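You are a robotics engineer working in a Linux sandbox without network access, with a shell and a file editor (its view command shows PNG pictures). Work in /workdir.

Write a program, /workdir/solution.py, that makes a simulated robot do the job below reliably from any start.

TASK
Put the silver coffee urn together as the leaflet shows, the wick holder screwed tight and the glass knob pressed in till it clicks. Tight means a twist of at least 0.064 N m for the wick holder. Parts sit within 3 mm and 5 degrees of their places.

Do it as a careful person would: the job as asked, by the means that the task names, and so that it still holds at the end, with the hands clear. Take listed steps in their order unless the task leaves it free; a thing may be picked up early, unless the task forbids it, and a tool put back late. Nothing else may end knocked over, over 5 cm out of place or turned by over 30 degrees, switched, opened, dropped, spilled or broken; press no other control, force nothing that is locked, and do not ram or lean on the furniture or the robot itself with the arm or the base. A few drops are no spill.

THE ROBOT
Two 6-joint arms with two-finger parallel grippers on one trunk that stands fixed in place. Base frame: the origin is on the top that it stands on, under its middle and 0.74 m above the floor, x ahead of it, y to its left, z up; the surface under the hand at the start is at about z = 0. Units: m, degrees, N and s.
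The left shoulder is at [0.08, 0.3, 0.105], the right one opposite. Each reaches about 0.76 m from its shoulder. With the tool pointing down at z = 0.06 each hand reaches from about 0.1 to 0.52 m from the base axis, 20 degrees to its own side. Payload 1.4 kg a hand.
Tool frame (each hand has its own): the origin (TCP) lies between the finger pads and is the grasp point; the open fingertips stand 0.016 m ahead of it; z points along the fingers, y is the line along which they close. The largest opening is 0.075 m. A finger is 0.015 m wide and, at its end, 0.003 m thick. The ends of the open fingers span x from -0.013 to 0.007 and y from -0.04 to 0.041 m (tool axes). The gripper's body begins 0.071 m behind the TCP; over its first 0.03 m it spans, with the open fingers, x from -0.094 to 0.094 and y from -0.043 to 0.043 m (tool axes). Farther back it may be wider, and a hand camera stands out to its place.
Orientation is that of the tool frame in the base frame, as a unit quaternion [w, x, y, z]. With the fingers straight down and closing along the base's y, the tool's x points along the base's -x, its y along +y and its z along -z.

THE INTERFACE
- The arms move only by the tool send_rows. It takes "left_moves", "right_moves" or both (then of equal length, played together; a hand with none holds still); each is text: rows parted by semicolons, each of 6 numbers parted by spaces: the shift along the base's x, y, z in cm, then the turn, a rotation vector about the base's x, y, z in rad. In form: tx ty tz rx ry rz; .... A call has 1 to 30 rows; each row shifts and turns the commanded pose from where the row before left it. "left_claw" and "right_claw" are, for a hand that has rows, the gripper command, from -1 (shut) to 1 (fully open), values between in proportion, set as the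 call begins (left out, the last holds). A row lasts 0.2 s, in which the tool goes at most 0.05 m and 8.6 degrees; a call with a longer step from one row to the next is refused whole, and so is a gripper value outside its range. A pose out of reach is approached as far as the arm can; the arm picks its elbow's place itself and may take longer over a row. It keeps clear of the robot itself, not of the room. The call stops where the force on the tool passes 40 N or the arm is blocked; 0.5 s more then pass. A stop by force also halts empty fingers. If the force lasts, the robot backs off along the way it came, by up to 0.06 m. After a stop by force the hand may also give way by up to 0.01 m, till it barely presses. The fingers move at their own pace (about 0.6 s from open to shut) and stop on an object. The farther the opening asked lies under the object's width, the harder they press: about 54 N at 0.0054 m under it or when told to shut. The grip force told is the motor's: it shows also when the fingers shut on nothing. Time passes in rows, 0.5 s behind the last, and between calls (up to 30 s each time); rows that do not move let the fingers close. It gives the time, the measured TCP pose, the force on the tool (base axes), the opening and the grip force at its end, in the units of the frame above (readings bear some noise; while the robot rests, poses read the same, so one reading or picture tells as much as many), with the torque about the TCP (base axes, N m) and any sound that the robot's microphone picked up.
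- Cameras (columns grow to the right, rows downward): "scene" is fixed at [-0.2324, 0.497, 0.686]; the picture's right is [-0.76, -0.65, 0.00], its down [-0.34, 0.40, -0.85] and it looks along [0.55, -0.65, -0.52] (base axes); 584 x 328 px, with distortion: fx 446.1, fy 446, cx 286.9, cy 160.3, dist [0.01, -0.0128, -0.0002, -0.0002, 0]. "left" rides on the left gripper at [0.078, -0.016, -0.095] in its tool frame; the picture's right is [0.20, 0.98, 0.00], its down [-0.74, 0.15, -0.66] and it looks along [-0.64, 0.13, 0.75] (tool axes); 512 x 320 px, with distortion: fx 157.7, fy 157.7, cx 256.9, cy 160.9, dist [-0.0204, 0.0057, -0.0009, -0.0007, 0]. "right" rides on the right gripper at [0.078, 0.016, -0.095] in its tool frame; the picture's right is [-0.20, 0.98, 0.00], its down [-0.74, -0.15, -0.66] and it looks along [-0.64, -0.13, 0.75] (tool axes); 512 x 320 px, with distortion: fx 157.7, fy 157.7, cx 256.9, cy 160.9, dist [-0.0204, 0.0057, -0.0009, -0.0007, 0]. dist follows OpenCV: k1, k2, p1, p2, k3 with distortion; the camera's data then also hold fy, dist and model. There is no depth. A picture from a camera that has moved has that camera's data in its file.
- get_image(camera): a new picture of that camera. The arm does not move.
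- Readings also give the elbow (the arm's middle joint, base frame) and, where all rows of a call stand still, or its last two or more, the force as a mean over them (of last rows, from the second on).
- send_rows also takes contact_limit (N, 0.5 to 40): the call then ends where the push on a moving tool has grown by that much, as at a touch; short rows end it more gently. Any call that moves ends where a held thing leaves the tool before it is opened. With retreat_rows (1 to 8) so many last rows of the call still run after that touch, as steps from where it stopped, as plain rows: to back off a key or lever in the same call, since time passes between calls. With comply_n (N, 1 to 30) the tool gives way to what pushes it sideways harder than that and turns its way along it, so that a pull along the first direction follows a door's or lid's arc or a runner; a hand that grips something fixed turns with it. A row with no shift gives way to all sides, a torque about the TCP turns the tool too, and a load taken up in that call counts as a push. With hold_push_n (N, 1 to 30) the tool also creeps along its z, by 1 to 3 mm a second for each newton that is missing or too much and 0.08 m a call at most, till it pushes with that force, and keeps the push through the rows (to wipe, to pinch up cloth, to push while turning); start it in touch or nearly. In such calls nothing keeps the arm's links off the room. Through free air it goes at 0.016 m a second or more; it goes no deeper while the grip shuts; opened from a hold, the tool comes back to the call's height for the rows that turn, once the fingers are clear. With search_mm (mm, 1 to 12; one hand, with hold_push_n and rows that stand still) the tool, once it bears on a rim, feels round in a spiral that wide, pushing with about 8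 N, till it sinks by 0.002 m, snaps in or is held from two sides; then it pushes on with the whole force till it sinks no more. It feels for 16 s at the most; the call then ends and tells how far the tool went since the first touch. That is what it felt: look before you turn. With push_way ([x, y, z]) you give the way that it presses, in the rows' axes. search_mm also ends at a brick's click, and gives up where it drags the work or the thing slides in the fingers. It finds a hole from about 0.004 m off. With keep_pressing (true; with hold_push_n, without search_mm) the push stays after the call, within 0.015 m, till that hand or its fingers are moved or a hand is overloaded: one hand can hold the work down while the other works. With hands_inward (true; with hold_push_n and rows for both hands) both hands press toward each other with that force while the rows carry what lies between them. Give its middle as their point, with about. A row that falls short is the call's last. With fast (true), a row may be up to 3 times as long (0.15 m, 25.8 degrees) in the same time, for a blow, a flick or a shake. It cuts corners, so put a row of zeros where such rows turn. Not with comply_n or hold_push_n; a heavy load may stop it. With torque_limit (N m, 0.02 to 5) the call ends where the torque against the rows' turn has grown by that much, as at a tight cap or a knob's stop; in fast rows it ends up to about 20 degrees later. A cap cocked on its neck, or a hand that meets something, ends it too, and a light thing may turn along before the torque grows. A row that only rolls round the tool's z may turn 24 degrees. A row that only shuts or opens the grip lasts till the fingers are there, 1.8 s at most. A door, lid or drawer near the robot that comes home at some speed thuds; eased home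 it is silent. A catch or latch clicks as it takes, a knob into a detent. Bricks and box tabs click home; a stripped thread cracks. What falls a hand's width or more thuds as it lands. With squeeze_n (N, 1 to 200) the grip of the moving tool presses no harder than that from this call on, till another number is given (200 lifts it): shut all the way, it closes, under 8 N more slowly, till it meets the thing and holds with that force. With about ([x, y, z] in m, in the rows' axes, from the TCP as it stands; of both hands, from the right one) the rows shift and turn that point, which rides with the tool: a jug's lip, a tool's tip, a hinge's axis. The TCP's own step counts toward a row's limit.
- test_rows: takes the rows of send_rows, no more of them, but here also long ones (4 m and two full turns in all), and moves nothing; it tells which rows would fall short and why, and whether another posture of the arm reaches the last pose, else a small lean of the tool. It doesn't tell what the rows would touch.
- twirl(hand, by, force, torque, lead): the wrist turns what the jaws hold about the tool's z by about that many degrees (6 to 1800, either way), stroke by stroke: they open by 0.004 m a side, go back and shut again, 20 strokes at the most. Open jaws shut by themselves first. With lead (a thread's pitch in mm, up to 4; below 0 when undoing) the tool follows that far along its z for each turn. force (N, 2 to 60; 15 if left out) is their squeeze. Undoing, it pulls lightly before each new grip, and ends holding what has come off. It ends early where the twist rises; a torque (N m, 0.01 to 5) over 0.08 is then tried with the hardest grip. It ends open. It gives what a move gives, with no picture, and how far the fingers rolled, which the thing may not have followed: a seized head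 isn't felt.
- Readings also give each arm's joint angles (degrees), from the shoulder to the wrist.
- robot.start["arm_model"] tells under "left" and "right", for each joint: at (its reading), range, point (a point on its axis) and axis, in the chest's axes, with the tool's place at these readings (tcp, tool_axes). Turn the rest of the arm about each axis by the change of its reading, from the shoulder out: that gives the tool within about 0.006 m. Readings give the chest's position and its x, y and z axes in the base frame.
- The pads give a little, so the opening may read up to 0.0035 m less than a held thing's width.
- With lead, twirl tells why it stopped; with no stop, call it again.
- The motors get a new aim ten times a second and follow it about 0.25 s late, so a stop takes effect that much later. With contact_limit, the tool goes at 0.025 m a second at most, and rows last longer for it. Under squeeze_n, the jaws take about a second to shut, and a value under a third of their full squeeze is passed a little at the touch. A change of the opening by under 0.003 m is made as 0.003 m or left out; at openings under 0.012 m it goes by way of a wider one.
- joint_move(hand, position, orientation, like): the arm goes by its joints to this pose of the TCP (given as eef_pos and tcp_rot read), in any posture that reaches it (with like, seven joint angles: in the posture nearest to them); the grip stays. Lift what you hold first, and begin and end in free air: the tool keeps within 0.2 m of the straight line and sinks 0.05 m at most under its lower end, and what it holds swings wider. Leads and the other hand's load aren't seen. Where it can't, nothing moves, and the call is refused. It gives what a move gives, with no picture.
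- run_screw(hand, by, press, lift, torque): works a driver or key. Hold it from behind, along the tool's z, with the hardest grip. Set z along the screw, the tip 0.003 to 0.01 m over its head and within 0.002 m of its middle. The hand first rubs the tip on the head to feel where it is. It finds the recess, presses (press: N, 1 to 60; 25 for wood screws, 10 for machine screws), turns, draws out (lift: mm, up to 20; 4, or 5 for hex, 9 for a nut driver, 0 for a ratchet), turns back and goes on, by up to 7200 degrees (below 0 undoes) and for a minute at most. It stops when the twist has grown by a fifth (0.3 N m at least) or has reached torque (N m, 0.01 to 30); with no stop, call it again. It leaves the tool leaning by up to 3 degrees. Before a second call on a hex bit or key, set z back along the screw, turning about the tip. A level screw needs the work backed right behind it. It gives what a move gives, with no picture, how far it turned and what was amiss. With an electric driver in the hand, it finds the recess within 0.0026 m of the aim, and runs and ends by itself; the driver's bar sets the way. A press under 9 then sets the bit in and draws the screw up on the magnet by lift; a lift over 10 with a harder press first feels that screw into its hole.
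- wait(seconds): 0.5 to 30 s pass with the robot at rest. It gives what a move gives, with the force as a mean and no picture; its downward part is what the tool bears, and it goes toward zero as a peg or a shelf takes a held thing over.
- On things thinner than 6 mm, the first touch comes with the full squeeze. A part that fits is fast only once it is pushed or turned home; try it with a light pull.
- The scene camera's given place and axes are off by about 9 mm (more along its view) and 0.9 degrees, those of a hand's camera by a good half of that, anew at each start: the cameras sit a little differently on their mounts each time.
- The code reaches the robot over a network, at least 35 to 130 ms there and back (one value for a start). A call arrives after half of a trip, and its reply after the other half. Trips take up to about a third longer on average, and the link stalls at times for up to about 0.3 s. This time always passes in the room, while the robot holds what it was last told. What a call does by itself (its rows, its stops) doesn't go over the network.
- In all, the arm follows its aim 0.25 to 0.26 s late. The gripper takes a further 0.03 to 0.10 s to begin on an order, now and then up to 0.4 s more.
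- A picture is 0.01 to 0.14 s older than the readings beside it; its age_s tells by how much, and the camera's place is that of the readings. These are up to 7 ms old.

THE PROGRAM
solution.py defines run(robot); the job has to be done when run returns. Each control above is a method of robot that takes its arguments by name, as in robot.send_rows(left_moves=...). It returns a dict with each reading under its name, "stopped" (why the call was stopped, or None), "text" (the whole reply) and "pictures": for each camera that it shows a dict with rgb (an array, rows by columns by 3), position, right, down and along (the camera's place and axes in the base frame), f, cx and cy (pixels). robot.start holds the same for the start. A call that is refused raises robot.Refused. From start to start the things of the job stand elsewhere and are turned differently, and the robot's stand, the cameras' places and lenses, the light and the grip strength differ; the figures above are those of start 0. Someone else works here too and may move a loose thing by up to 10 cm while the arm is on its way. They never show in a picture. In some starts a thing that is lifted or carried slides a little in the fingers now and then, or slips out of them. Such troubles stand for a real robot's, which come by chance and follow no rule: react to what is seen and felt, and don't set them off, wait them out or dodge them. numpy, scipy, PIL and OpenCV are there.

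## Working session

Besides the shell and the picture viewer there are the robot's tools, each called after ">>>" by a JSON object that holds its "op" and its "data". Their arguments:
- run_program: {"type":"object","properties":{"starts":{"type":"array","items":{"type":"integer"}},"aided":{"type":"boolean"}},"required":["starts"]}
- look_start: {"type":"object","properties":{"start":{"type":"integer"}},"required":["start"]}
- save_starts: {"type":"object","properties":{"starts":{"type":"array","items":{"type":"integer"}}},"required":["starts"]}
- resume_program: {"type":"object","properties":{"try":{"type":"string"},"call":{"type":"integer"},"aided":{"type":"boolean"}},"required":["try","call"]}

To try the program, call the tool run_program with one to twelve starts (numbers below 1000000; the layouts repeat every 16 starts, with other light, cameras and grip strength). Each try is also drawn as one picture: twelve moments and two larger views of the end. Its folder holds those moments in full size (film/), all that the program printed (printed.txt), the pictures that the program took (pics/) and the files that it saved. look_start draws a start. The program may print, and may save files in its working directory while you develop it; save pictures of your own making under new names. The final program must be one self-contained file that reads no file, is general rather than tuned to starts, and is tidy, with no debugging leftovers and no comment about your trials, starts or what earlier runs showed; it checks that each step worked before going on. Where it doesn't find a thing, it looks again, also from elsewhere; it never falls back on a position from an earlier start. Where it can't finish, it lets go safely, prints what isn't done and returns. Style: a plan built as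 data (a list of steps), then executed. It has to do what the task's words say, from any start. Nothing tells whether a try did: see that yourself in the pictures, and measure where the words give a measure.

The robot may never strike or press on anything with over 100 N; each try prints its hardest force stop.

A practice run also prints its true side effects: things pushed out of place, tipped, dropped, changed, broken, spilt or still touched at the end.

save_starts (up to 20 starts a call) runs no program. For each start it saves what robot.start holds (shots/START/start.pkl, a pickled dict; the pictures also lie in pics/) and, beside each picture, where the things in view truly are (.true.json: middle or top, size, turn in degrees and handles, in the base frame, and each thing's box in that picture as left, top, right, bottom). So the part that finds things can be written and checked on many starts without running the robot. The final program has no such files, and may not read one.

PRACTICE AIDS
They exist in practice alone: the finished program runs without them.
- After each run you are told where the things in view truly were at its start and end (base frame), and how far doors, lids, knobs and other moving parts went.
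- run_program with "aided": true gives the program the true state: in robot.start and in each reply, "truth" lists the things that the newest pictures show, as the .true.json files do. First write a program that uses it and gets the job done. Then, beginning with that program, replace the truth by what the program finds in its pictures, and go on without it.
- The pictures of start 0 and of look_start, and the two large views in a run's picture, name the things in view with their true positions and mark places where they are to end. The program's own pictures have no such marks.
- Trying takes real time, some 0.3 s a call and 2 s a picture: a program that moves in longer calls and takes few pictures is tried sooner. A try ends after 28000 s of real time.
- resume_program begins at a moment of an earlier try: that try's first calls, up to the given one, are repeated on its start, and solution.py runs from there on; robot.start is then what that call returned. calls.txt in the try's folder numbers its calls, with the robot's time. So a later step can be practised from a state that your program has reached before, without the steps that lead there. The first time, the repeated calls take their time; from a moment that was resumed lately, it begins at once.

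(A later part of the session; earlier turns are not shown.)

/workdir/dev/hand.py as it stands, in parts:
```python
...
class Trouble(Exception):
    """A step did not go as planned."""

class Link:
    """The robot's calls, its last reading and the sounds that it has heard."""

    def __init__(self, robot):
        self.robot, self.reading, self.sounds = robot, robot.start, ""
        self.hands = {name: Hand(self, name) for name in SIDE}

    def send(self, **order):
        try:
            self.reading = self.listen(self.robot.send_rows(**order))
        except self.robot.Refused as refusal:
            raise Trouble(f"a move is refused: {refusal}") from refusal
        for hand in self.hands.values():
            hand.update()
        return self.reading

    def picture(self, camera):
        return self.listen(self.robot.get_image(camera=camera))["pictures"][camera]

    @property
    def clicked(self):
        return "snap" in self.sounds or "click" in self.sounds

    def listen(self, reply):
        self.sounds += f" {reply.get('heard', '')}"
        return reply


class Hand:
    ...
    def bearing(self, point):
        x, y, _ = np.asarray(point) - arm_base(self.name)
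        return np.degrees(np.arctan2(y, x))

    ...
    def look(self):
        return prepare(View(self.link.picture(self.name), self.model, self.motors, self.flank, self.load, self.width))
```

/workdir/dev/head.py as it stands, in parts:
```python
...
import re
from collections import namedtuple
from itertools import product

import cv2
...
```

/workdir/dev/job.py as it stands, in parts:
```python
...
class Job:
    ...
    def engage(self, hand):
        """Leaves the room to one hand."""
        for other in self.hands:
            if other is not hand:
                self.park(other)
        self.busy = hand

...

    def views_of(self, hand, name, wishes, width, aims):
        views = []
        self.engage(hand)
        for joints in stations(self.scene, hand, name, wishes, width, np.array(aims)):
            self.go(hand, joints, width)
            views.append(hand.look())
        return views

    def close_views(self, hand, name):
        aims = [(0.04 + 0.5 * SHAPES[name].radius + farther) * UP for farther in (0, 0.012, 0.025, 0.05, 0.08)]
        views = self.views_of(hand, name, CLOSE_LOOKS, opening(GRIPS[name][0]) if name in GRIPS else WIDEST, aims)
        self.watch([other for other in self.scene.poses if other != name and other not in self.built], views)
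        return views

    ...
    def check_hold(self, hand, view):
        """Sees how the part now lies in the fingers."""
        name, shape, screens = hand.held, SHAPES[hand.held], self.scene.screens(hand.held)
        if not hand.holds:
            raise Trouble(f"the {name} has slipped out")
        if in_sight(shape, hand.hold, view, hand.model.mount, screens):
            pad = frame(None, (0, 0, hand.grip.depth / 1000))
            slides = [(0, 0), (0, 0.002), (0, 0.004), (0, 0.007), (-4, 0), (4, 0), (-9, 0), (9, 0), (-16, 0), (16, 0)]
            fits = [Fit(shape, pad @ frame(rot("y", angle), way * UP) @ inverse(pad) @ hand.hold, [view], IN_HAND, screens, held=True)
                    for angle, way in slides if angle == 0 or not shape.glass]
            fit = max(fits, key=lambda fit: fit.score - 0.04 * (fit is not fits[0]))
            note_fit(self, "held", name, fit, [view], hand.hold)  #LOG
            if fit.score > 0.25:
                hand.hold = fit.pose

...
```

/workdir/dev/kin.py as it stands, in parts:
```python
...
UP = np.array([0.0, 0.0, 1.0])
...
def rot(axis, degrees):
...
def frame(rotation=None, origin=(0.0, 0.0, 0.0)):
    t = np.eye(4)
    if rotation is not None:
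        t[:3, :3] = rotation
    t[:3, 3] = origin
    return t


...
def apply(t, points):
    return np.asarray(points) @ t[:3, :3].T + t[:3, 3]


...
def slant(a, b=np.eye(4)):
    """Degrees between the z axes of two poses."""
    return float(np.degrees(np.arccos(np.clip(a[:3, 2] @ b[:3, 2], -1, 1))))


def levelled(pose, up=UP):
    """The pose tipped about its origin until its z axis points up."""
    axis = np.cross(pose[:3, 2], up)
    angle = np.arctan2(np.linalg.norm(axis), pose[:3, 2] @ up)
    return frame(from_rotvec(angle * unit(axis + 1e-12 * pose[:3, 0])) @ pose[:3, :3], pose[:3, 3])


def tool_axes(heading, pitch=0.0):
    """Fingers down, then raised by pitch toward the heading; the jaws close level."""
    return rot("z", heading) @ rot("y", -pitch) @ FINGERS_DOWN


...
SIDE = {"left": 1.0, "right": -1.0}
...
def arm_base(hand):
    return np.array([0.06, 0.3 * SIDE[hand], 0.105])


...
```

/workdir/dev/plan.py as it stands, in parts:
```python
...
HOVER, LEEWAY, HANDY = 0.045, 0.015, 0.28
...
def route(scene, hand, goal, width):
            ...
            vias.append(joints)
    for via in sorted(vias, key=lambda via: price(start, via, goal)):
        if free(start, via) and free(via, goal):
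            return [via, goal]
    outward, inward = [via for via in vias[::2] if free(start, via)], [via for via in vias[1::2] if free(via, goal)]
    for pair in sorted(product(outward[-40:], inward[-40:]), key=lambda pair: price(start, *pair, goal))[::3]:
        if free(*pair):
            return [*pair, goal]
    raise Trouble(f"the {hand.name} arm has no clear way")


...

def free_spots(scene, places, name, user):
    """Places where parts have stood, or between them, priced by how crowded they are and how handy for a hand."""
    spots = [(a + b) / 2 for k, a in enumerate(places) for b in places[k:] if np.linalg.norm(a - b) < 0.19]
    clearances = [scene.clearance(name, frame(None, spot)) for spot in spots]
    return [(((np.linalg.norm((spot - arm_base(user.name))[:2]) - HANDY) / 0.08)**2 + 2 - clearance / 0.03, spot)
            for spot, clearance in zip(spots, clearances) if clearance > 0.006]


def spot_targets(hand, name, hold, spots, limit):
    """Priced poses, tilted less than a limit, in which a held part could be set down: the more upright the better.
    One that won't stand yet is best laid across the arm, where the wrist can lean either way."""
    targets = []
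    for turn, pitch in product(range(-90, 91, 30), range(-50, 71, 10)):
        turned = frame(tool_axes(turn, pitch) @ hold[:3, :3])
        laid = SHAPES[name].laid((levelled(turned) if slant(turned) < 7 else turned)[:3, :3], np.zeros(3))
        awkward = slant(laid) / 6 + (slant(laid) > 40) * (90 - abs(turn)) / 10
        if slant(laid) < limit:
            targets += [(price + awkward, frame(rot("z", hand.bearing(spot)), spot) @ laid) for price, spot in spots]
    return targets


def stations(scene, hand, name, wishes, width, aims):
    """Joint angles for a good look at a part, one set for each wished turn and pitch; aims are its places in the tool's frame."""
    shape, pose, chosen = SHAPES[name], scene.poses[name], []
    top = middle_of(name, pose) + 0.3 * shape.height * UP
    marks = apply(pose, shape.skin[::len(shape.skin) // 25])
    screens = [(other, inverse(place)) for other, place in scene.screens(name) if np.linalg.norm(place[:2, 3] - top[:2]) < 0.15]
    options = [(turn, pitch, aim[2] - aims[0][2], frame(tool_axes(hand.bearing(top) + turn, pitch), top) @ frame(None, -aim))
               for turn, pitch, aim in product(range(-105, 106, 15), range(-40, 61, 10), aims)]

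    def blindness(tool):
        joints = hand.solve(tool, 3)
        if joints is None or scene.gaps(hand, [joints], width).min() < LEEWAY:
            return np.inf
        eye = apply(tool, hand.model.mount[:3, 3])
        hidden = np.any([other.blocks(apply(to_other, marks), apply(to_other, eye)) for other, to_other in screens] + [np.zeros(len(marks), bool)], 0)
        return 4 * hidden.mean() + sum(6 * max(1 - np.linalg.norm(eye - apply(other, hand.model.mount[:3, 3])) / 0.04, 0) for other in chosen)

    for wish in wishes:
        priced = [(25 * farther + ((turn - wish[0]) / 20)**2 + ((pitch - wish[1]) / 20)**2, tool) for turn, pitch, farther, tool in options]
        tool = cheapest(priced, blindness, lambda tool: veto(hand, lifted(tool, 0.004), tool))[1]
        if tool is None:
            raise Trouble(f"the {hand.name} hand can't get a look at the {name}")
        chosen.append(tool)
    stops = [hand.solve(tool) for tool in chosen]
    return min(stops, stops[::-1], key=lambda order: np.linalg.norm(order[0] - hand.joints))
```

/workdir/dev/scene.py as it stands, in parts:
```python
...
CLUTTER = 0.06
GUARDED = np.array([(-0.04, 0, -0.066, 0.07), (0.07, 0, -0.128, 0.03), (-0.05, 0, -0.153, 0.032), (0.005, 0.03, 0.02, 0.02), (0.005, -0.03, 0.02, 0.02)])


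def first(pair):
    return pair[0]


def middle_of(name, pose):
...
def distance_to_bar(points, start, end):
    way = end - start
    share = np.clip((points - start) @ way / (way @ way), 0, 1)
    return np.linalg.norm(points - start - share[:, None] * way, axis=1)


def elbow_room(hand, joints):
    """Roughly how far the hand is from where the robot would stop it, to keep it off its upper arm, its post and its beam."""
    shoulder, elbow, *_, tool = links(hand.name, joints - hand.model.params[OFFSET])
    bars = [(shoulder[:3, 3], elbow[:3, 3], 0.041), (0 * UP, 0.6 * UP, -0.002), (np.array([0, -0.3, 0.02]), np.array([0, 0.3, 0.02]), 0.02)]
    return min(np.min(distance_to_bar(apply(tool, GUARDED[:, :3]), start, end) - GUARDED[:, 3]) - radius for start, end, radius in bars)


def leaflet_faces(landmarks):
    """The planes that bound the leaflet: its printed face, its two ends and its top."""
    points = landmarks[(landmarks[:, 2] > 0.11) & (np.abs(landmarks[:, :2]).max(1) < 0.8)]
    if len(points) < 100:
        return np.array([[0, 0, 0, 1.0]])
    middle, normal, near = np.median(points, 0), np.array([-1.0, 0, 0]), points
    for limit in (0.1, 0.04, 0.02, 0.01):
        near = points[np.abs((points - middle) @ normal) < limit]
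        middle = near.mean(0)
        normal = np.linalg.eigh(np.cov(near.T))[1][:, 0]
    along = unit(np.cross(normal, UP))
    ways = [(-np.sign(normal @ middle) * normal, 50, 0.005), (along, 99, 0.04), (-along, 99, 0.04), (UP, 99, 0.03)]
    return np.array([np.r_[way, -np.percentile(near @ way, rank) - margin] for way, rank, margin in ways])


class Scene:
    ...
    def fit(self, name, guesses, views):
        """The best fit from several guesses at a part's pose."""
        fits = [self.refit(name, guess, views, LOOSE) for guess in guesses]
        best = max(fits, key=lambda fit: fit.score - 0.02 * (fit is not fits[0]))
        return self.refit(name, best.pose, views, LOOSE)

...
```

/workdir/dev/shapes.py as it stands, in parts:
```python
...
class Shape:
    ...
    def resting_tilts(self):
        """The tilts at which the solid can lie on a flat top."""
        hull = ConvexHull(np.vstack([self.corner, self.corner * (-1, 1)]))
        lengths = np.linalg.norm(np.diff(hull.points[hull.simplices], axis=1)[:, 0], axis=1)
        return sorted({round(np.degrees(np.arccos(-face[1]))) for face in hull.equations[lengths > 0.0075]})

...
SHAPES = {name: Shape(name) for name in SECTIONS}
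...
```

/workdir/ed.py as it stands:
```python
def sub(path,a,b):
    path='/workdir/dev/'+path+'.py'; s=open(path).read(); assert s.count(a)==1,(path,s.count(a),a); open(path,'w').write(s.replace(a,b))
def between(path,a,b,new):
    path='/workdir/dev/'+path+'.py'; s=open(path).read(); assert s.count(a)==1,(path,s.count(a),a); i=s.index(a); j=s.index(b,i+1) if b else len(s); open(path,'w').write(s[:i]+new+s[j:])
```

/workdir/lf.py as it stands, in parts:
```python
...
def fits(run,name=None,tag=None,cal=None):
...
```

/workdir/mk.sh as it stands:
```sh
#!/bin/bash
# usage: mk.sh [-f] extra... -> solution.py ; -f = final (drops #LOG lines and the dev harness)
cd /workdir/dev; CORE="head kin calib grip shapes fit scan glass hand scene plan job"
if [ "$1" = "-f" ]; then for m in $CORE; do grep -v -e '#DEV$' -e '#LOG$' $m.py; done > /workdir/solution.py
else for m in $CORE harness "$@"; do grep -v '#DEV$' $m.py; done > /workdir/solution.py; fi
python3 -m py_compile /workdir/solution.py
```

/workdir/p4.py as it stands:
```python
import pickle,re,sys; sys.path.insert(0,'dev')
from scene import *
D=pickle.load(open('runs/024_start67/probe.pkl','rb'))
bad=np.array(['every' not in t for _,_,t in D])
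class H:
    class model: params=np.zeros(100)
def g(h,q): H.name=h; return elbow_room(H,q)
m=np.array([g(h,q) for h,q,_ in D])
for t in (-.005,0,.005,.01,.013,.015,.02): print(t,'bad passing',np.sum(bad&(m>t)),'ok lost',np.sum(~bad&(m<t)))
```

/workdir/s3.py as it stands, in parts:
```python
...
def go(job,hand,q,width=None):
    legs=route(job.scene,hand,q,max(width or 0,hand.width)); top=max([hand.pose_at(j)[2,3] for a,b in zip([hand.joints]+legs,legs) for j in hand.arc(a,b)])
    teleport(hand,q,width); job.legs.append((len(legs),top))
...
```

```bash
cd /workdir && python3 - <<'EOF'
from ed import *
between('scene','GUARDED = ','\n\n\ndef first','''# Balls (middle and radius, mm) on the left hand that the robot keeps away from its own body.
GUARDED = np.array([(-35, -18, -61, 61), (-33, 49, -72, 41), (71, -19, -127, 30), (-48, 0, -152, 28), (11, 34, 20, 21)]) / 1000''')
between('scene','    bars = [(shoulder','\n\n\ndef leaflet_faces','''    balls = apply(tool, GUARDED[:, :3] * (1, SIDE[hand.name], 1))
    bars = [(shoulder[:3, 3], elbow[:3, 3], 0.037), (0 * UP, 0.6 * UP, 0.002), (np.array([0, -0.3, 0.014]), np.array([0, 0.3, 0.014]), 0.026)]
    return min(np.min(distance_to_bar(balls, start, end) - GUARDED[:, 3]) - radius for start, end, radius in bars)''')
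between('plan','def free_spots','\n\n\ndef stations','''def free_spots(scene, places, name, user):
    """Spots among the places where parts have stood, priced by how handy they are for a hand, how crowded and how near the board's edge."""
    spots = []
    for k, place in enumerate(places):
        board = np.mean([other for other in places if np.linalg.norm(other - place) < 0.19], 0)
        for spot in [board, (board + place) / 2] + [(place + other) / 2 for other in places[k:] if np.linalg.norm(other - place) < 0.19]:
            clearance = scene.clearance(name, frame(None, spot))
            if clearance > 0.006 and all(np.linalg.norm(spot - other) > 0.01 for _, other in spots):
                reach = np.linalg.norm((spot - arm_base(user.name))[:2])
                spots.append((((reach - HANDY) / 0.08)**2 + 2 - clearance / 0.03 + np.sum((spot - board)**2) / 0.05**2, spot))
    return spots


def spot_targets(hand, name, hold, spots, limit):
    """Priced poses, tilted less than a limit, in which a held part could be set down: the more upright the better, and best as it will rest.
    One that won't stand yet is best laid across the arm, where the wrist can lean either way."""
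    targets, rests = [], np.array(SHAPES[name].resting_tilts())
    for turn, pitch in product(range(-90, 91, 30), range(-50, 71, 5)):
        turned = frame(tool_axes(turn, pitch) @ hold[:3, :3])
        laid = SHAPES[name].laid((levelled(turned) if slant(turned) < 4 else turned)[:3, :3], np.zeros(3))
        tilt = slant(laid)
        awkward = tilt / 6 + (tilt > 20) * np.abs(rests - tilt).min() / 2 + (tilt > 40) * (90 - abs(turn)) / 10
        if tilt < limit:
            targets += [(price + awkward, frame(rot("z", hand.bearing(spot)), spot) @ laid) for price, spot in spots]
    return targets''')
sub('hand','''class Link:''','''class NoWay(Trouble):
    """An arm can't get to a place."""


class Link:''')
sub('plan','''raise Trouble(f"the {hand.name} arm has no clear way")''','''raise NoWay(f"the {hand.name} arm has no clear way")''')
between('job','    def views_of','    def close_views','''    def views_of(self, hand, name, wishes, width, aims):
        views = []
        self.engage(hand)
        for joints in stations(self.scene, hand, name, wishes, width, np.array(aims)):
            with suppress(NoWay):
                self.go(hand, joints, width)
                views.append(hand.look())
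        if 2 * len(views) < len(wishes):
            raise Trouble(f"the {hand.name} hand can't get a look at the {name}")
        return views

''')
sub('head','from collections import namedtuple\n','from collections import namedtuple\nfrom contextlib import suppress\n')
sub('job','''            if fit.score > 0.25:
                hand.hold = fit.pose''','''            if fit.score > (0.25 if fit is fits[0] else 0.33):
                hand.hold = fit.pose''')
EOF
python3 p4.py; (python3 s3.py 0 > /tmp/s3a.txt 2>&1 & python3 s3.py 1 > /tmp/s3b.txt 2>&1; wait); cat /tmp/s3a.txt /tmp/s3b.txt | cut -c1-330
```

```text
-0.005 bad passing 98 ok lost 5
0 bad passing 59 ok lost 13
0.005 bad passing 24 ok lost 30
0.01 bad passing 6 ok lost 67
0.013 bad passing 2 ok lost 84
0.015 bad passing 2 ok lost 96
0.02 bad passing 1 ok lost 134
32 45s 428 vias 17 burn r0(1,57) | wick r0(1,74) | stan r10(2,190) | pot r20(2,169) | stem r35(2,257) | bask r20(2,207) | spre r15(2,198) | lid r25(2,226) | knob[137, 63, 63, 63, 63] r25(2,221) | press 25
38 41s 364 vias 16 burn l0(1,55) | wick l0(1,69) | stan l10(2,198) | pot l20(2,165) | stem r35(2,260) | bask r25(2,207) | spre r25(1,193) | lid r25(2,211) | knob[167, 135, 103, 103, 88] r30(2,216) | press 30
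42 39s 325 vias 12 burn r0(1,52) | wick r0(1,71) | stan r10(2,186) | pot r20(1,167) | stem r35(1,253) | bask r25(2,204) | spre r20(2,195) | lid r25(2,228) | knob[88, 103, 103, 63, 137] r25(2,218) | press 30
44 50s 451 vias 14 burn l0(1,56) | wick l0(1,73) | stan l10(2,187) | pot l20(2,168) | stem r35(2,255) | bask r20(2,206) | spre r20(1,197) | lid r25(2,214) | knob[168, 167, 137, 137, 167] r-15>0[63, 63, 63, 63, 137] r25(2,226) | press 30
46 38s 284 vias 13 burn l0(1,65) | wick l0(1,74) | stan l10(2,135) | pot l20(2,171) | stem r30(1,268) | bask r25(2,212) | spre r20(2,198) | lid r25(2,216) | knob[88, 86, 63, 63, 137] r25(2,229) | press 30
48 44s 408 vias 15 burn r0(1,57) | wick r0(1,73) | stan r10(2,202) | pot r20(2,175) | stem r35(2,258) | bask r20(2,207) | spre r15(2,198) | lid r25(2,219) | knob[137, 63, 63, 63, 63] r25(2,221) | press 25
50 44s 425 vias 16 burn l0(1,57) | wick l0(1,75) | stan l10(2,155) | pot l20(2,168) | stem r35(2,256) | bask r20(2,206) | spre r20(2,196) | lid r20(2,215) | knob[63, 63, 63, 63, 107] r20(2,224) | press 25
55 46s 356 vias 19 burn l0(1,75) | wick l0(1,72) | stan l10(2,200) | pot l20(2,167) | stem r35(2,262) | bask r25(2,205) | spre r25(1,196) | lid r25(2,213) | knob[137, 63, 63, 86, 71] r30(1,218) | press 30
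37 43s 378 vias 17 burn l0(1,74) | wick l0(1,72) | stan l10(2,130) | pot l20(2,167) | stem r35(2,254) | bask r25(2,206) | spre r20(2,196) | lid r25(2,213) | knob[107, 63, 63, 63, 73] r25(2,226) | press 30
41 45s 429 vias 16 burn l0(1,56) | wick l0(1,72) | stan l10(2,178) | pot l20(2,167) | stem r35(2,256) | bask r25(2,205) | spre r20(2,202) | lid r25(2,214) | knob[73, 63, 63, 63, 137] r25(1,219) | press 25
43 46s 446 vias 16 burn l0(1,63) | wick l0(1,75) | stan l10(2,151) | pot l20(2,170) | stem r35(2,257) | bask r20(2,216) | spre r15(2,200) | lid r20(2,217) | knob[63, 63, 63, 63, 137] r20(2,228) | press 25
45 51s 373 vias 17 burn l0(1,70) | wick l0(1,73) | stan l10(2,202) | pot l20(2,169) | stem r35(1,256) | bask r25(2,210) | spre r-10>0 r25(2,197) | lid r25(2,225) | knob[88, 103, 86, 63, 137] r25(1,221) | press 30
47 44s 320 vias 16 burn l0(1,56) | wick l-5(1,71) | stan l10(2,200) | pot l20(2,167) | stem r35(2,254) | bask r25(2,205) | spre r20(1,197) | lid r25(2,213) | knob[103, 103, 132, 89, 167] r25(2,224) | press 30
49 46s 447 vias 17 burn l0(1,64) | wick l0(1,72) | stan l10(2,205) | pot l20(2,168) | stem r35(2,259) | bask r25(2,205) | spre r25(1,195) | lid r25(2,215) | knob[63, 90, 63, 88, 107] r30(1,219) | press 30
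52 45s 367 vias 17 burn l0(1,58) | wick l0(1,72) | stan l10(2,144) | pot l20(2,168) | stem r35(2,255) | bask r25(2,206) | spre r25(1,195) | lid r25(2,214) | knob[63, 63, 63, 63, 137] r25(2,223) | press 30
56 37s 352 vias 10 burn l0(1,55) | wick l0(1,73) | stan l10(2,133) | pot l20(2,169) | stem r30(1,257) | bask r20(2,207) | spre r20(2,197) | lid r25(2,215) | knob[63, 63, 63, 63, 137] r25(2,228) | press 25
```

```bash
cd /workdir && ./mk.sh x1 x7
```

```text
(no output)
```

>>> {"op": "run_program", "data": {"starts": [80,83,85,86,89,90,92,93], "aided": true}}

```text
start 80: the program ran to its end; ended at 1336 s after 1430 calls; force stops 0; side effects: none; picture: runs/025_start80/film.png
truly, at the start (base frame, m): urn plinth middle [0.275, -0.305, 0.007], turned -84.0 degrees; spirit burner middle [0.354, -0.181, 0.023], turned 178.0 degrees; urn stand middle [0.229, -0.038, 0.039], turned -82.0 degrees; urn pot middle [0.338, -0.06, 0.052], turned -172.0 degrees; pump stem middle [0.317, -0.656, 0.053], turned 57.0 degrees; coffee basket middle [0.206, -0.429, 0.024], turned -108.0 degrees; spreader plate middle [0.196, -0.568, 0.014], turned -47.0 degrees; urn lid middle [0.355, -0.485, 0.025], turned -90.0 degrees; wick holder middle [0.286, -0.202, 0.019], turned -72.0 degrees; glass knob middle [0.291, -0.571, 0.022], turned 28.0 degrees; red napkin middle [0.315, 0.264, 0.022], its own corners [[0.302, 0.245, 0.001], [0.382, 0.198, 0.009], [0.361, 0.274, 0.041], [0.213, 0.362, 0.001]], 22% lying open; gallery rail middle [0.57, 0.316, 0.021], turned 0.0 degrees; gallery rail middle [0.57, 0.273, 0.021], turned 0.0 degrees; gallery rail middle [0.57, 0.359, 0.021], turned 0.0 degrees; gallery rail middle [0.57, 0.23, 0.021], turned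 0.0 degrees; basket board middle [0.305, -0.545, 0.004], turned -90.0 degrees
truly, at the end (base frame, m): urn plinth middle [0.276, -0.305, 0.007], turned -84.0 degrees; spirit burner middle [0.276, -0.305, 0.023], turned 147.0 degrees; urn stand middle [0.274, -0.304, 0.039], turned -151.0 degrees; urn pot middle [0.29, -0.298, 0.107], turned 114.0 degrees; urn lid middle [0.274, -0.305, 0.162], turned -59.0 degrees; wick holder middle [0.276, -0.305, 0.04], turned 135.0 degrees; glass knob middle [0.274, -0.305, 0.186], turned 73.0 degrees; red napkin middle [0.315, 0.264, 0.022], its own corners [[0.302, 0.245, 0.001], [0.382, 0.198, 0.009], [0.361, 0.274, 0.041], [0.213, 0.362, 0.001]], 22% lying open; basket board middle [0.305, -0.545, 0.004], turned -90.0 degrees; gallery rail middle [0.57, 0.359, 0.021], turned 0.0 degrees; gallery rail middle [0.57, 0.316, 0.021], turned 0.0 degrees; gallery rail middle [0.57, 0.273, 0.021], turned 0.0 degrees; gallery rail middle [0.57, 0.23, 0.021], turned 0.0 degrees; urn leaflet middle [0.582, -0.316, 0.133], turned -91.0 degrees; pot board middle [0.286, -0.088, 0.004], turned -82.0 degrees; napkin holder middle [0.558, 0.07, 0.011], turned -90.0 degrees
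the wick holder is tight: 0.14 N m after 860 degrees
the knob has clicked in at about 19 N

start 83: the program ran to its end; ended at 1423 s after 1221 calls; force stops 0; side effects: none; picture: runs/025_start83/film.png
truly, at the start (base frame, m): urn plinth middle [0.262, 0.094, 0.007], turned -22.0 degrees; spirit burner middle [0.229, 0.235, 0.023], turned -18.0 degrees; urn stand middle [0.208, 0.345, 0.039], turned 100.0 degrees; urn pot middle [0.36, 0.336, 0.052], turned -180.0 degrees; pump stem middle [0.37, -0.23, 0.053], turned -90.0 degrees; coffee basket middle [0.249, -0.1, 0.024], turned -81.0 degrees; spreader plate middle [0.253, -0.199, 0.015], turned 14.0 degrees; urn lid middle [0.355, -0.085, 0.025], turned -90.0 degrees; wick holder middle [0.321, 0.216, 0.019], turned -166.0 degrees; glass knob middle [0.328, -0.161, 0.022], turned 34.0 degrees; pot board middle [0.305, 0.315, 0.004], turned -90.0 degrees; folded t-shirt middle [0.565, -0.36, 0.031], turned 91.0 degrees; folded t-shirt middle [0.555, -0.364, 0.01], turned 89.0 degrees; basket board middle [0.305, -0.145, 0.004], turned -90.0 degrees; sailboat t-shirt middle [0.296, -0.497, 0.032], its own corners (two of the hem, then the upper outer ends) [[0.3, -0.576, 0.001], [0.292, -0.504, 0.001], [0.394, -0.448, 0.001], [0.219, -0.552, 0.001]], the middle of its top edge [0.318, -0.413, 0.005], 21% lying open; napkin holder middle [0.558, 0.47, 0.011], turned -90.0 degrees
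truly, at the end (base frame, m): urn plinth middle [0.262, 0.094, 0.007], turned -22.0 degrees; urn stand middle [0.261, 0.094, 0.039], turned 20.0 degrees; urn pot middle [0.277, 0.099, 0.107], turned 109.0 degrees; urn lid middle [0.261, 0.093, 0.162], turned -72.0 degrees; glass knob middle [0.261, 0.093, 0.186], turned 148.0 degrees; pot board middle [0.305, 0.315, 0.004], turned -90.0 degrees; sailboat t-shirt middle [0.296, -0.497, 0.032], its own corners (two of the hem, then the upper outer ends) [[0.3, -0.576, 0.001], [0.292, -0.504, 0.001], [0.394, -0.448, 0.001], [0.219, -0.552, 0.001]], the middle of its top edge [0.318, -0.413, 0.005], 21% lying open; basket board middle [0.305, -0.145, 0.004], turned -90.0 degrees; red napkin middle [0.315, 0.664, 0.022], its own corners [[0.302, 0.645, 0.001], [0.382, 0.598, 0.009], [0.361, 0.674, 0.041], [0.213, 0.762, 0.001]], 22% lying open; folded t-shirt middle [0.565, -0.36, 0.031], turned 91.0 degrees; folded t-shirt middle [0.555, -0.364, 0.01], turned 89.0 degrees; napkin holder middle [0.558, 0.47, 0.011], turned -90.0 degrees; urn leaflet middle [0.561, 0.082, 0.133], turned -83.0 degrees; gallery rail middle [0.57, 0.63, 0.021], turned 0.0 degrees
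the wick holder is tight: 0.14 N m after 1180 degrees
place the knob: the knob is not where it was
the knob has clicked in at about 16 N

start 85: the program ran to its end; ended at 1171 s after 1195 calls; force stops 0; side effects: none; picture: runs/025_start85/film.png
truly, at the start (base frame, m): urn plinth middle [0.238, 0.077, 0.007], turned 38.0 degrees; spirit burner middle [0.188, 0.22, 0.022], turned 54.0 degrees; urn stand middle [0.201, 0.385, 0.039], turned 110.0 degrees; urn pot middle [0.35, 0.338, 0.052], turned -178.0 degrees; pump stem middle [0.376, -0.194, 0.053], turned -76.0 degrees; coffee basket middle [0.243, -0.078, 0.024], turned -91.0 degrees; spreader plate middle [0.192, -0.164, 0.014], turned -123.0 degrees; urn lid middle [0.353, -0.094, 0.025], turned -91.0 degrees; wick holder middle [0.374, 0.236, 0.019], turned -31.0 degrees; glass knob middle [0.297, -0.217, 0.022], turned 38.0 degrees; pot board middle [0.296, 0.314, 0.004], turned -88.0 degrees; folded t-shirt middle [0.565, -0.36, 0.031], turned 91.0 degrees; folded t-shirt middle [0.555, -0.364, 0.01], turned 89.0 degrees; basket board middle [0.302, -0.154, 0.004], turned -91.0 degrees; sailboat t-shirt middle [0.296, -0.497, 0.032], its own corners (two of the hem, then the upper outer ends) [[0.3, -0.576, 0.001], [0.292, -0.504, 0.001], [0.394, -0.448, 0.001], [0.219, -0.552, 0.001]], the middle of its top edge [0.318, -0.413, 0.005], 21% lying open; napkin holder middle [0.558, 0.47, 0.011], turned -90.0 degrees
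truly, at the end (base frame, m): urn plinth middle [0.238, 0.077, 0.007], turned 38.0 degrees; spirit burner middle [0.238, 0.077, 0.023], turned -37.0 degrees; urn stand middle [0.238, 0.077, 0.039], turned 24.0 degrees; urn pot middle [0.252, 0.084, 0.107], turned 119.0 degrees; pump stem middle [0.239, 0.076, 0.112], turned -31.0 degrees; coffee basket middle [0.239, 0.076, 0.125], turned -75.0 degrees; spreader plate middle [0.239, 0.077, 0.148], turned -79.0 degrees; urn lid middle [0.237, 0.077, 0.162], turned -53.0 degrees; glass knob middle [0.237, 0.077, 0.186], turned 174.0 degrees; pot board middle [0.296, 0.314, 0.004], turned -88.0 degrees; sailboat t-shirt middle [0.296, -0.497, 0.032], its own corners (two of the hem, then the upper outer ends) [[0.3, -0.576, 0.001], [0.292, -0.504, 0.001], [0.394, -0.448, 0.001], [0.219, -0.552, 0.001]], the middle of its top edge [0.318, -0.413, 0.005], 21% lying open; basket board middle [0.302, -0.154, 0.004], turned -91.0 degrees; red napkin middle [0.315, 0.664, 0.022], its own corners [[0.302, 0.645, 0.001], [0.382, 0.598, 0.009], [0.361, 0.674, 0.041], [0.213, 0.762, 0.001]], 22% lying open; folded t-shirt middle [0.565, -0.36, 0.031], turned 91.0 degrees; folded t-shirt middle [0.555, -0.364, 0.01], turned 89.0 degrees; napkin holder middle [0.558, 0.47, 0.011], turned -90.0 degrees
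the wick holder is tight: 0.18 N m after 780 degrees
place the spreader: the spreader is not where it was
the knob has clicked in at about 19 N

start 86: the program ran to its end; ended at 1111 s after 1050 calls; force stops 0; side effects: none; picture: runs/025_start86/film.png
truly, at the start (base frame, m): urn plinth middle [0.286, 0.085, 0.007], turned 18.0 degrees; urn stand middle [0.252, 0.369, 0.039], turned -89.0 degrees; urn pot middle [0.358, 0.334, 0.052], turned -179.0 degrees; pump stem middle [0.329, -0.22, 0.053], turned 47.0 degrees; coffee basket middle [0.248, -0.042, 0.024], turned 97.0 degrees; spreader plate middle [0.228, -0.23, 0.015], turned -154.0 degrees; urn lid middle [0.355, -0.085, 0.025], turned -90.0 degrees; wick holder middle [0.309, 0.234, 0.019], turned -89.0 degrees; glass knob middle [0.43, -0.177, 0.014], turned -91.0 degrees; pot board middle [0.303, 0.312, 0.004], turned -89.0 degrees; folded t-shirt middle [0.565, -0.36, 0.031], turned 91.0 degrees; folded t-shirt middle [0.555, -0.364, 0.01], turned 89.0 degrees; basket board middle [0.305, -0.145, 0.004], turned -90.0 degrees; sailboat t-shirt middle [0.296, -0.497, 0.032], its own corners (two of the hem, then the upper outer ends) [[0.3, -0.576, 0.001], [0.292, -0.504, 0.001], [0.394, -0.448, 0.001], [0.219, -0.552, 0.001]], the middle of its top edge [0.318, -0.413, 0.005], 21% lying open; napkin holder middle [0.558, 0.47, 0.011], turned -90.0 degrees; urn leaflet middle [0.565, 0.086, 0.133], turned -88.0 degrees
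truly, at the end (base frame, m): urn plinth middle [0.286, 0.085, 0.007], turned 18.0 degrees; spirit burner middle [0.286, 0.084, 0.023], turned 110.0 degrees; urn stand middle [0.287, 0.085, 0.039], turned -144.0 degrees; urn pot middle [0.3, 0.095, 0.107], turned 131.0 degrees; pump stem middle [0.288, 0.085, 0.112], turned 88.0 degrees; coffee basket middle [0.289, 0.085, 0.125], turned 104.0 degrees; urn lid middle [0.288, 0.086, 0.162], turned -68.0 degrees; glass knob middle [0.288, 0.086, 0.186], turned -99.0 degrees; pot board middle [0.303, 0.312, 0.004], turned -89.0 degrees; sailboat t-shirt middle [0.296, -0.497, 0.032], its own corners (two of the hem, then the upper outer ends) [[0.3, -0.576, 0.001], [0.292, -0.504, 0.001], [0.394, -0.448, 0.001], [0.219, -0.552, 0.001]], the middle of its top edge [0.318, -0.413, 0.005], 21% lying open; basket board middle [0.305, -0.145, 0.004], turned -90.0 degrees; red napkin middle [0.315, 0.664, 0.022], its own corners [[0.302, 0.645, 0.001], [0.382, 0.598, 0.009], [0.361, 0.674, 0.041], [0.213, 0.762, 0.001]], 22% lying open; folded t-shirt middle [0.565, -0.36, 0.031], turned 91.0 degrees; folded t-shirt middle [0.555, -0.364, 0.01], turned 89.0 degrees; napkin holder middle [0.558, 0.47, 0.011], turned -90.0 degrees; urn leaflet middle [0.565, 0.086, 0.133], turned -88.0 degrees
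the wick holder is tight: 0.14 N m after 800 degrees
the knob has clicked in at about 19 N

start 89: the program ran to its end; ended at 1240 s after 1235 calls; force stops 0; side effects: none; picture: runs/025_start89/film.png
truly, at the start (base frame, m): urn plinth middle [0.221, 0.087, 0.007], turned 144.0 degrees; spirit burner middle [0.248, 0.282, 0.023], turned -19.0 degrees; urn stand middle [0.19, 0.433, 0.036], turned -34.0 degrees; urn pot middle [0.36, 0.336, 0.052], turned -180.0 degrees; pump stem middle [0.328, -0.176, 0.053], turned 2.0 degrees; coffee basket middle [0.194, -0.06, 0.023], turned -46.0 degrees; spreader plate middle [0.337, -0.255, 0.015], turned -39.0 degrees; urn lid middle [0.355, -0.085, 0.025], turned -90.0 degrees; wick holder middle [0.306, 0.206, 0.019], turned 91.0 degrees; glass knob middle [0.258, -0.262, 0.022], turned -178.0 degrees; pot board middle [0.305, 0.315, 0.004], turned -90.0 degrees; folded t-shirt middle [0.565, -0.36, 0.031], turned 91.0 degrees; folded t-shirt middle [0.555, -0.364, 0.01], turned 89.0 degrees; basket board middle [0.305, -0.145, 0.004], turned -90.0 degrees; sailboat t-shirt middle [0.296, -0.497, 0.032], its own corners (two of the hem, then the upper outer ends) [[0.3, -0.576, 0.001], [0.292, -0.504, 0.001], [0.394, -0.448, 0.001], [0.219, -0.552, 0.001]], the middle of its top edge [0.318, -0.413, 0.005], 21% lying open; napkin holder middle [0.558, 0.47, 0.011], turned -90.0 degrees
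truly, at the end (base frame, m): urn plinth middle [0.221, 0.087, 0.007], turned 144.0 degrees; spirit burner middle [0.22, 0.087, 0.023], turned -34.0 degrees; urn stand middle [0.221, 0.087, 0.039], turned -143.0 degrees; urn pot middle [0.233, 0.097, 0.107], turned 133.0 degrees; pump stem middle [0.221, 0.087, 0.112], turned 47.0 degrees; urn lid middle [0.22, 0.087, 0.162], turned -72.0 degrees; pot board middle [0.305, 0.315, 0.004], turned -90.0 degrees; sailboat t-shirt middle [0.296, -0.497, 0.032], its own corners (two of the hem, then the upper outer ends) [[0.3, -0.576, 0.001], [0.292, -0.504, 0.001], [0.394, -0.448, 0.001], [0.219, -0.552, 0.001]], the middle of its top edge [0.318, -0.413, 0.005], 21% lying open; basket board middle [0.305, -0.145, 0.004], turned -90.0 degrees; red napkin middle [0.315, 0.664, 0.022], its own corners [[0.302, 0.645, 0.001], [0.382, 0.598, 0.009], [0.361, 0.674, 0.041], [0.213, 0.762, 0.001]], 22% lying open; folded t-shirt middle [0.565, -0.36, 0.031], turned 91.0 degrees; folded t-shirt middle [0.555, -0.364, 0.01], turned 89.0 degrees; napkin holder middle [0.558, 0.47, 0.011], turned -90.0 degrees; gallery rail middle [0.57, 0.63, 0.021], turned 0.0 degrees
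the wick holder is tight: 0.14 N m after 780 degrees
the knob has clicked in at about 16 N

start 90: the program ran to its end; ended at 621 s after 449 calls; force stops 0; side effects: none; picture: runs/025_start90/film.png
truly, at the start (base frame, m): urn plinth middle [0.224, -0.343, 0.007], turned 86.0 degrees; spirit burner middle [0.204, -0.154, 0.023], turned -139.0 degrees; urn stand middle [0.22, -0.048, 0.039], turned -83.0 degrees; urn pot middle [0.329, -0.07, 0.052], turned -173.0 degrees; pump stem middle [0.371, -0.654, 0.053], turned 105.0 degrees; coffee basket middle [0.23, -0.479, 0.024], turned 5.0 degrees; spreader plate middle [0.245, -0.567, 0.015], turned -90.0 degrees; urn lid middle [0.346, -0.489, 0.025], turned 115.0 degrees; wick holder middle [0.332, -0.164, 0.019], turned 79.0 degrees; glass knob middle [0.241, -0.645, 0.022], turned -98.0 degrees; red napkin middle [0.315, 0.264, 0.022], its own corners [[0.302, 0.245, 0.001], [0.382, 0.198, 0.009], [0.361, 0.274, 0.041], [0.213, 0.362, 0.001]], 22% lying open; gallery rail middle [0.57, 0.316, 0.021], turned 0.0 degrees; gallery rail middle [0.57, 0.273, 0.021], turned 0.0 degrees; gallery rail middle [0.57, 0.359, 0.021], turned 0.0 degrees; gallery rail middle [0.57, 0.23, 0.021], turned 0.0 degrees; basket board middle [0.305, -0.545, 0.004], turned -90.0 degrees
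truly, at the end (base frame, m): urn plinth middle [0.225, -0.343, 0.007], turned 86.0 degrees; spirit burner middle [0.225, -0.343, 0.023], turned 135.0 degrees; urn stand middle [0.225, -0.343, 0.039], turned -165.0 degrees; urn pot middle [0.241, -0.338, 0.107], turned 107.0 degrees; pump stem middle [0.371, -0.654, 0.053], turned 105.0 degrees; coffee basket middle [0.23, -0.479, 0.024], turned 5.0 degrees; spreader plate middle [0.245, -0.567, 0.015], turned -90.0 degrees; urn lid middle [0.346, -0.489, 0.025], turned 115.0 degrees; glass knob middle [0.241, -0.645, 0.022], turned -98.0 degrees; urn leaflet middle [0.57, -0.313, 0.133], turned -81.0 degrees; red napkin middle [0.315, 0.264, 0.022], its own corners [[0.302, 0.245, 0.001], [0.382, 0.198, 0.009], [0.361, 0.274, 0.041], [0.213, 0.362, 0.001]], 22% lying open; pot board middle [0.277, -0.099, 0.004], turned -83.0 degrees; napkin holder middle [0.558, 0.07, 0.011], turned -90.0 degrees; gallery rail middle [0.57, 0.359, 0.021], turned 0.0 degrees; gallery rail middle [0.57, 0.316, 0.021], turned 0.0 degrees; gallery rail middle [0.57, 0.273, 0.021], turned 0.0 degrees
the wick holder is tight: 0.15 N m after 860 degrees
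place the stand: the right arm has stopped: out of reach
place the stem: the right hand can't get a look at the stem
place the stem: the right hand can't get a look at the stem
place the stem: the right hand can't get a look at the stem
place the stem: the right hand can't get a look at the stem
place the stem: the right hand can't get a look at the stem
place the stem: the right hand can't get a look at the stem

start 92: the program ran to its end; ended at 1219 s after 1318 calls; force stops 0; side effects: none; picture: runs/025_start92/film.png
truly, at the start (base frame, m): urn plinth middle [0.232, 0.083, 0.007], turned -75.0 degrees; spirit burner middle [0.221, 0.216, 0.023], turned -171.0 degrees; urn stand middle [0.214, 0.387, 0.039], turned -77.0 degrees; urn pot middle [0.325, 0.375, 0.052], turned -167.0 degrees; pump stem middle [0.37, -0.23, 0.053], turned -90.0 degrees; coffee basket middle [0.245, -0.07, 0.024], turned -90.0 degrees; spreader plate middle [0.196, -0.174, 0.014], turned -172.0 degrees; urn lid middle [0.349, -0.13, 0.025], turned -180.0 degrees; wick holder middle [0.288, 0.233, 0.019], turned 113.0 degrees; glass knob middle [0.127, -0.226, 0.014], turned -125.0 degrees; pot board middle [0.276, 0.341, 0.004], turned -77.0 degrees; folded t-shirt middle [0.565, -0.36, 0.031], turned 91.0 degrees; folded t-shirt middle [0.555, -0.364, 0.01], turned 89.0 degrees; basket board middle [0.305, -0.145, 0.004], turned -90.0 degrees; sailboat t-shirt middle [0.296, -0.497, 0.032], its own corners (two of the hem, then the upper outer ends) [[0.3, -0.576, 0.001], [0.292, -0.504, 0.001], [0.394, -0.448, 0.001], [0.219, -0.552, 0.001]], the middle of its top edge [0.318, -0.413, 0.005], 21% lying open; napkin holder middle [0.558, 0.47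, 0.011], turned -90.0 degrees
truly, at the end (base frame, m): urn plinth middle [0.232, 0.083, 0.007], turned -75.0 degrees; spirit burner middle [0.231, 0.083, 0.023], turned 130.0 degrees; urn stand middle [0.231, 0.083, 0.039], turned -157.0 degrees; urn pot middle [0.246, 0.088, 0.107], turned 110.0 degrees; pump stem middle [0.231, 0.083, 0.112], turned -38.0 degrees; coffee basket middle [0.231, 0.084, 0.125], turned -71.0 degrees; spreader plate middle [0.231, 0.083, 0.148], turned -103.0 degrees; urn lid middle [0.231, 0.084, 0.162], turned -143.0 degrees; glass knob middle [0.231, 0.084, 0.186], turned -55.0 degrees; pot board middle [0.276, 0.341, 0.004], turned -77.0 degrees; sailboat t-shirt middle [0.296, -0.497, 0.032], its own corners (two of the hem, then the upper outer ends) [[0.3, -0.576, 0.001], [0.292, -0.504, 0.001], [0.394, -0.448, 0.001], [0.219, -0.552, 0.001]], the middle of its top edge [0.318, -0.413, 0.005], 21% lying open; basket board middle [0.305, -0.145, 0.004], turned -90.0 degrees; red napkin middle [0.315, 0.664, 0.022], its own corners [[0.302, 0.645, 0.001], [0.382, 0.598, 0.009], [0.361, 0.674, 0.041], [0.213, 0.762, 0.001]], 22% lying open; folded t-shirt middle [0.565, -0.36, 0.031], turned 91.0 degrees; folded t-shirt middle [0.555, -0.364, 0.01], turned 89.0 degrees; napkin holder middle [0.558, 0.47, 0.011], turned -90.0 degrees
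the wick holder is tight: 0.17 N m after 780 degrees
the knob has clicked in at about 16 N

start 93: the program ran to its end; ended at 1318 s after 1248 calls; force stops 0; side effects: none; picture: runs/025_start93/film.png
truly, at the start (base frame, m): urn plinth middle [0.268, 0.09, 0.007], turned -8.0 degrees; spirit burner middle [0.152, 0.23, 0.023], turned 65.0 degrees; urn stand middle [0.205, 0.373, 0.039], turned -90.0 degrees; urn pot middle [0.31, 0.336, 0.052], turned -180.0 degrees; pump stem middle [0.167, -0.126, 0.053], turned -9.0 degrees; coffee basket middle [0.162, -0.051, 0.024], turned -63.0 degrees; spreader plate middle [0.144, -0.22, 0.014], turned -10.0 degrees; urn lid middle [0.276, -0.147, 0.025], turned 95.0 degrees; wick holder middle [0.298, 0.243, 0.019], turned -64.0 degrees; glass knob middle [0.272, -0.23, 0.022], turned -38.0 degrees; folded t-shirt middle [0.515, -0.36, 0.031], turned 91.0 degrees; folded t-shirt middle [0.505, -0.364, 0.01], turned 89.0 degrees; pot board middle [0.255, 0.315, 0.004], turned -90.0 degrees; napkin holder middle [0.508, 0.47, 0.011], turned -90.0 degrees; basket board middle [0.251, -0.154, 0.004], turned -88.0 degrees; sailboat t-shirt middle [0.246, -0.497, 0.032], its own corners (two of the hem, then the upper outer ends) [[0.25, -0.576, 0.001], [0.242, -0.504, 0.001], [0.344, -0.448, 0.001], [0.169, -0.552, 0.001]], the middle of its top edge [0.268, -0.413, 0.005], 21% lying open
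truly, at the end (base frame, m): urn plinth middle [0.268, 0.09, 0.007], turned -8.0 degrees; spirit burner middle [0.268, 0.09, 0.023], turned 3.0 degrees; urn stand middle [0.269, 0.09, 0.039], turned -140.0 degrees; urn pot middle [0.282, 0.101, 0.107], turned 131.0 degrees; pump stem middle [0.269, 0.091, 0.112], turned 3.0 degrees; coffee basket middle [0.269, 0.091, 0.125], turned -67.0 degrees; spreader plate middle [0.269, 0.091, 0.148], turned 110.0 degrees; urn lid middle [0.269, 0.09, 0.162], turned 124.0 degrees; glass knob middle [0.269, 0.09, 0.186], turned -15.0 degrees; pot board middle [0.255, 0.315, 0.004], turned -90.0 degrees; sailboat t-shirt middle [0.246, -0.497, 0.032], its own corners (two of the hem, then the upper outer ends) [[0.25, -0.576, 0.001], [0.242, -0.504, 0.001], [0.344, -0.448, 0.001], [0.169, -0.552, 0.001]], the middle of its top edge [0.268, -0.413, 0.005], 21% lying open; basket board middle [0.251, -0.154, 0.004], turned -88.0 degrees; folded t-shirt middle [0.515, -0.36, 0.031], turned 91.0 degrees; folded t-shirt middle [0.505, -0.364, 0.01], turned 89.0 degrees; napkin holder middle [0.508, 0.47, 0.011], turned -90.0 degrees; red napkin middle [0.265, 0.664, 0.022], its own corners [[0.252, 0.645, 0.001], [0.332, 0.598, 0.009], [0.311, 0.674, 0.041], [0.163, 0.762, 0.001]], 22% lying open
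the wick holder is tight: 0.17 N m after 800 degrees
the knob has clicked in at about 16 N
```

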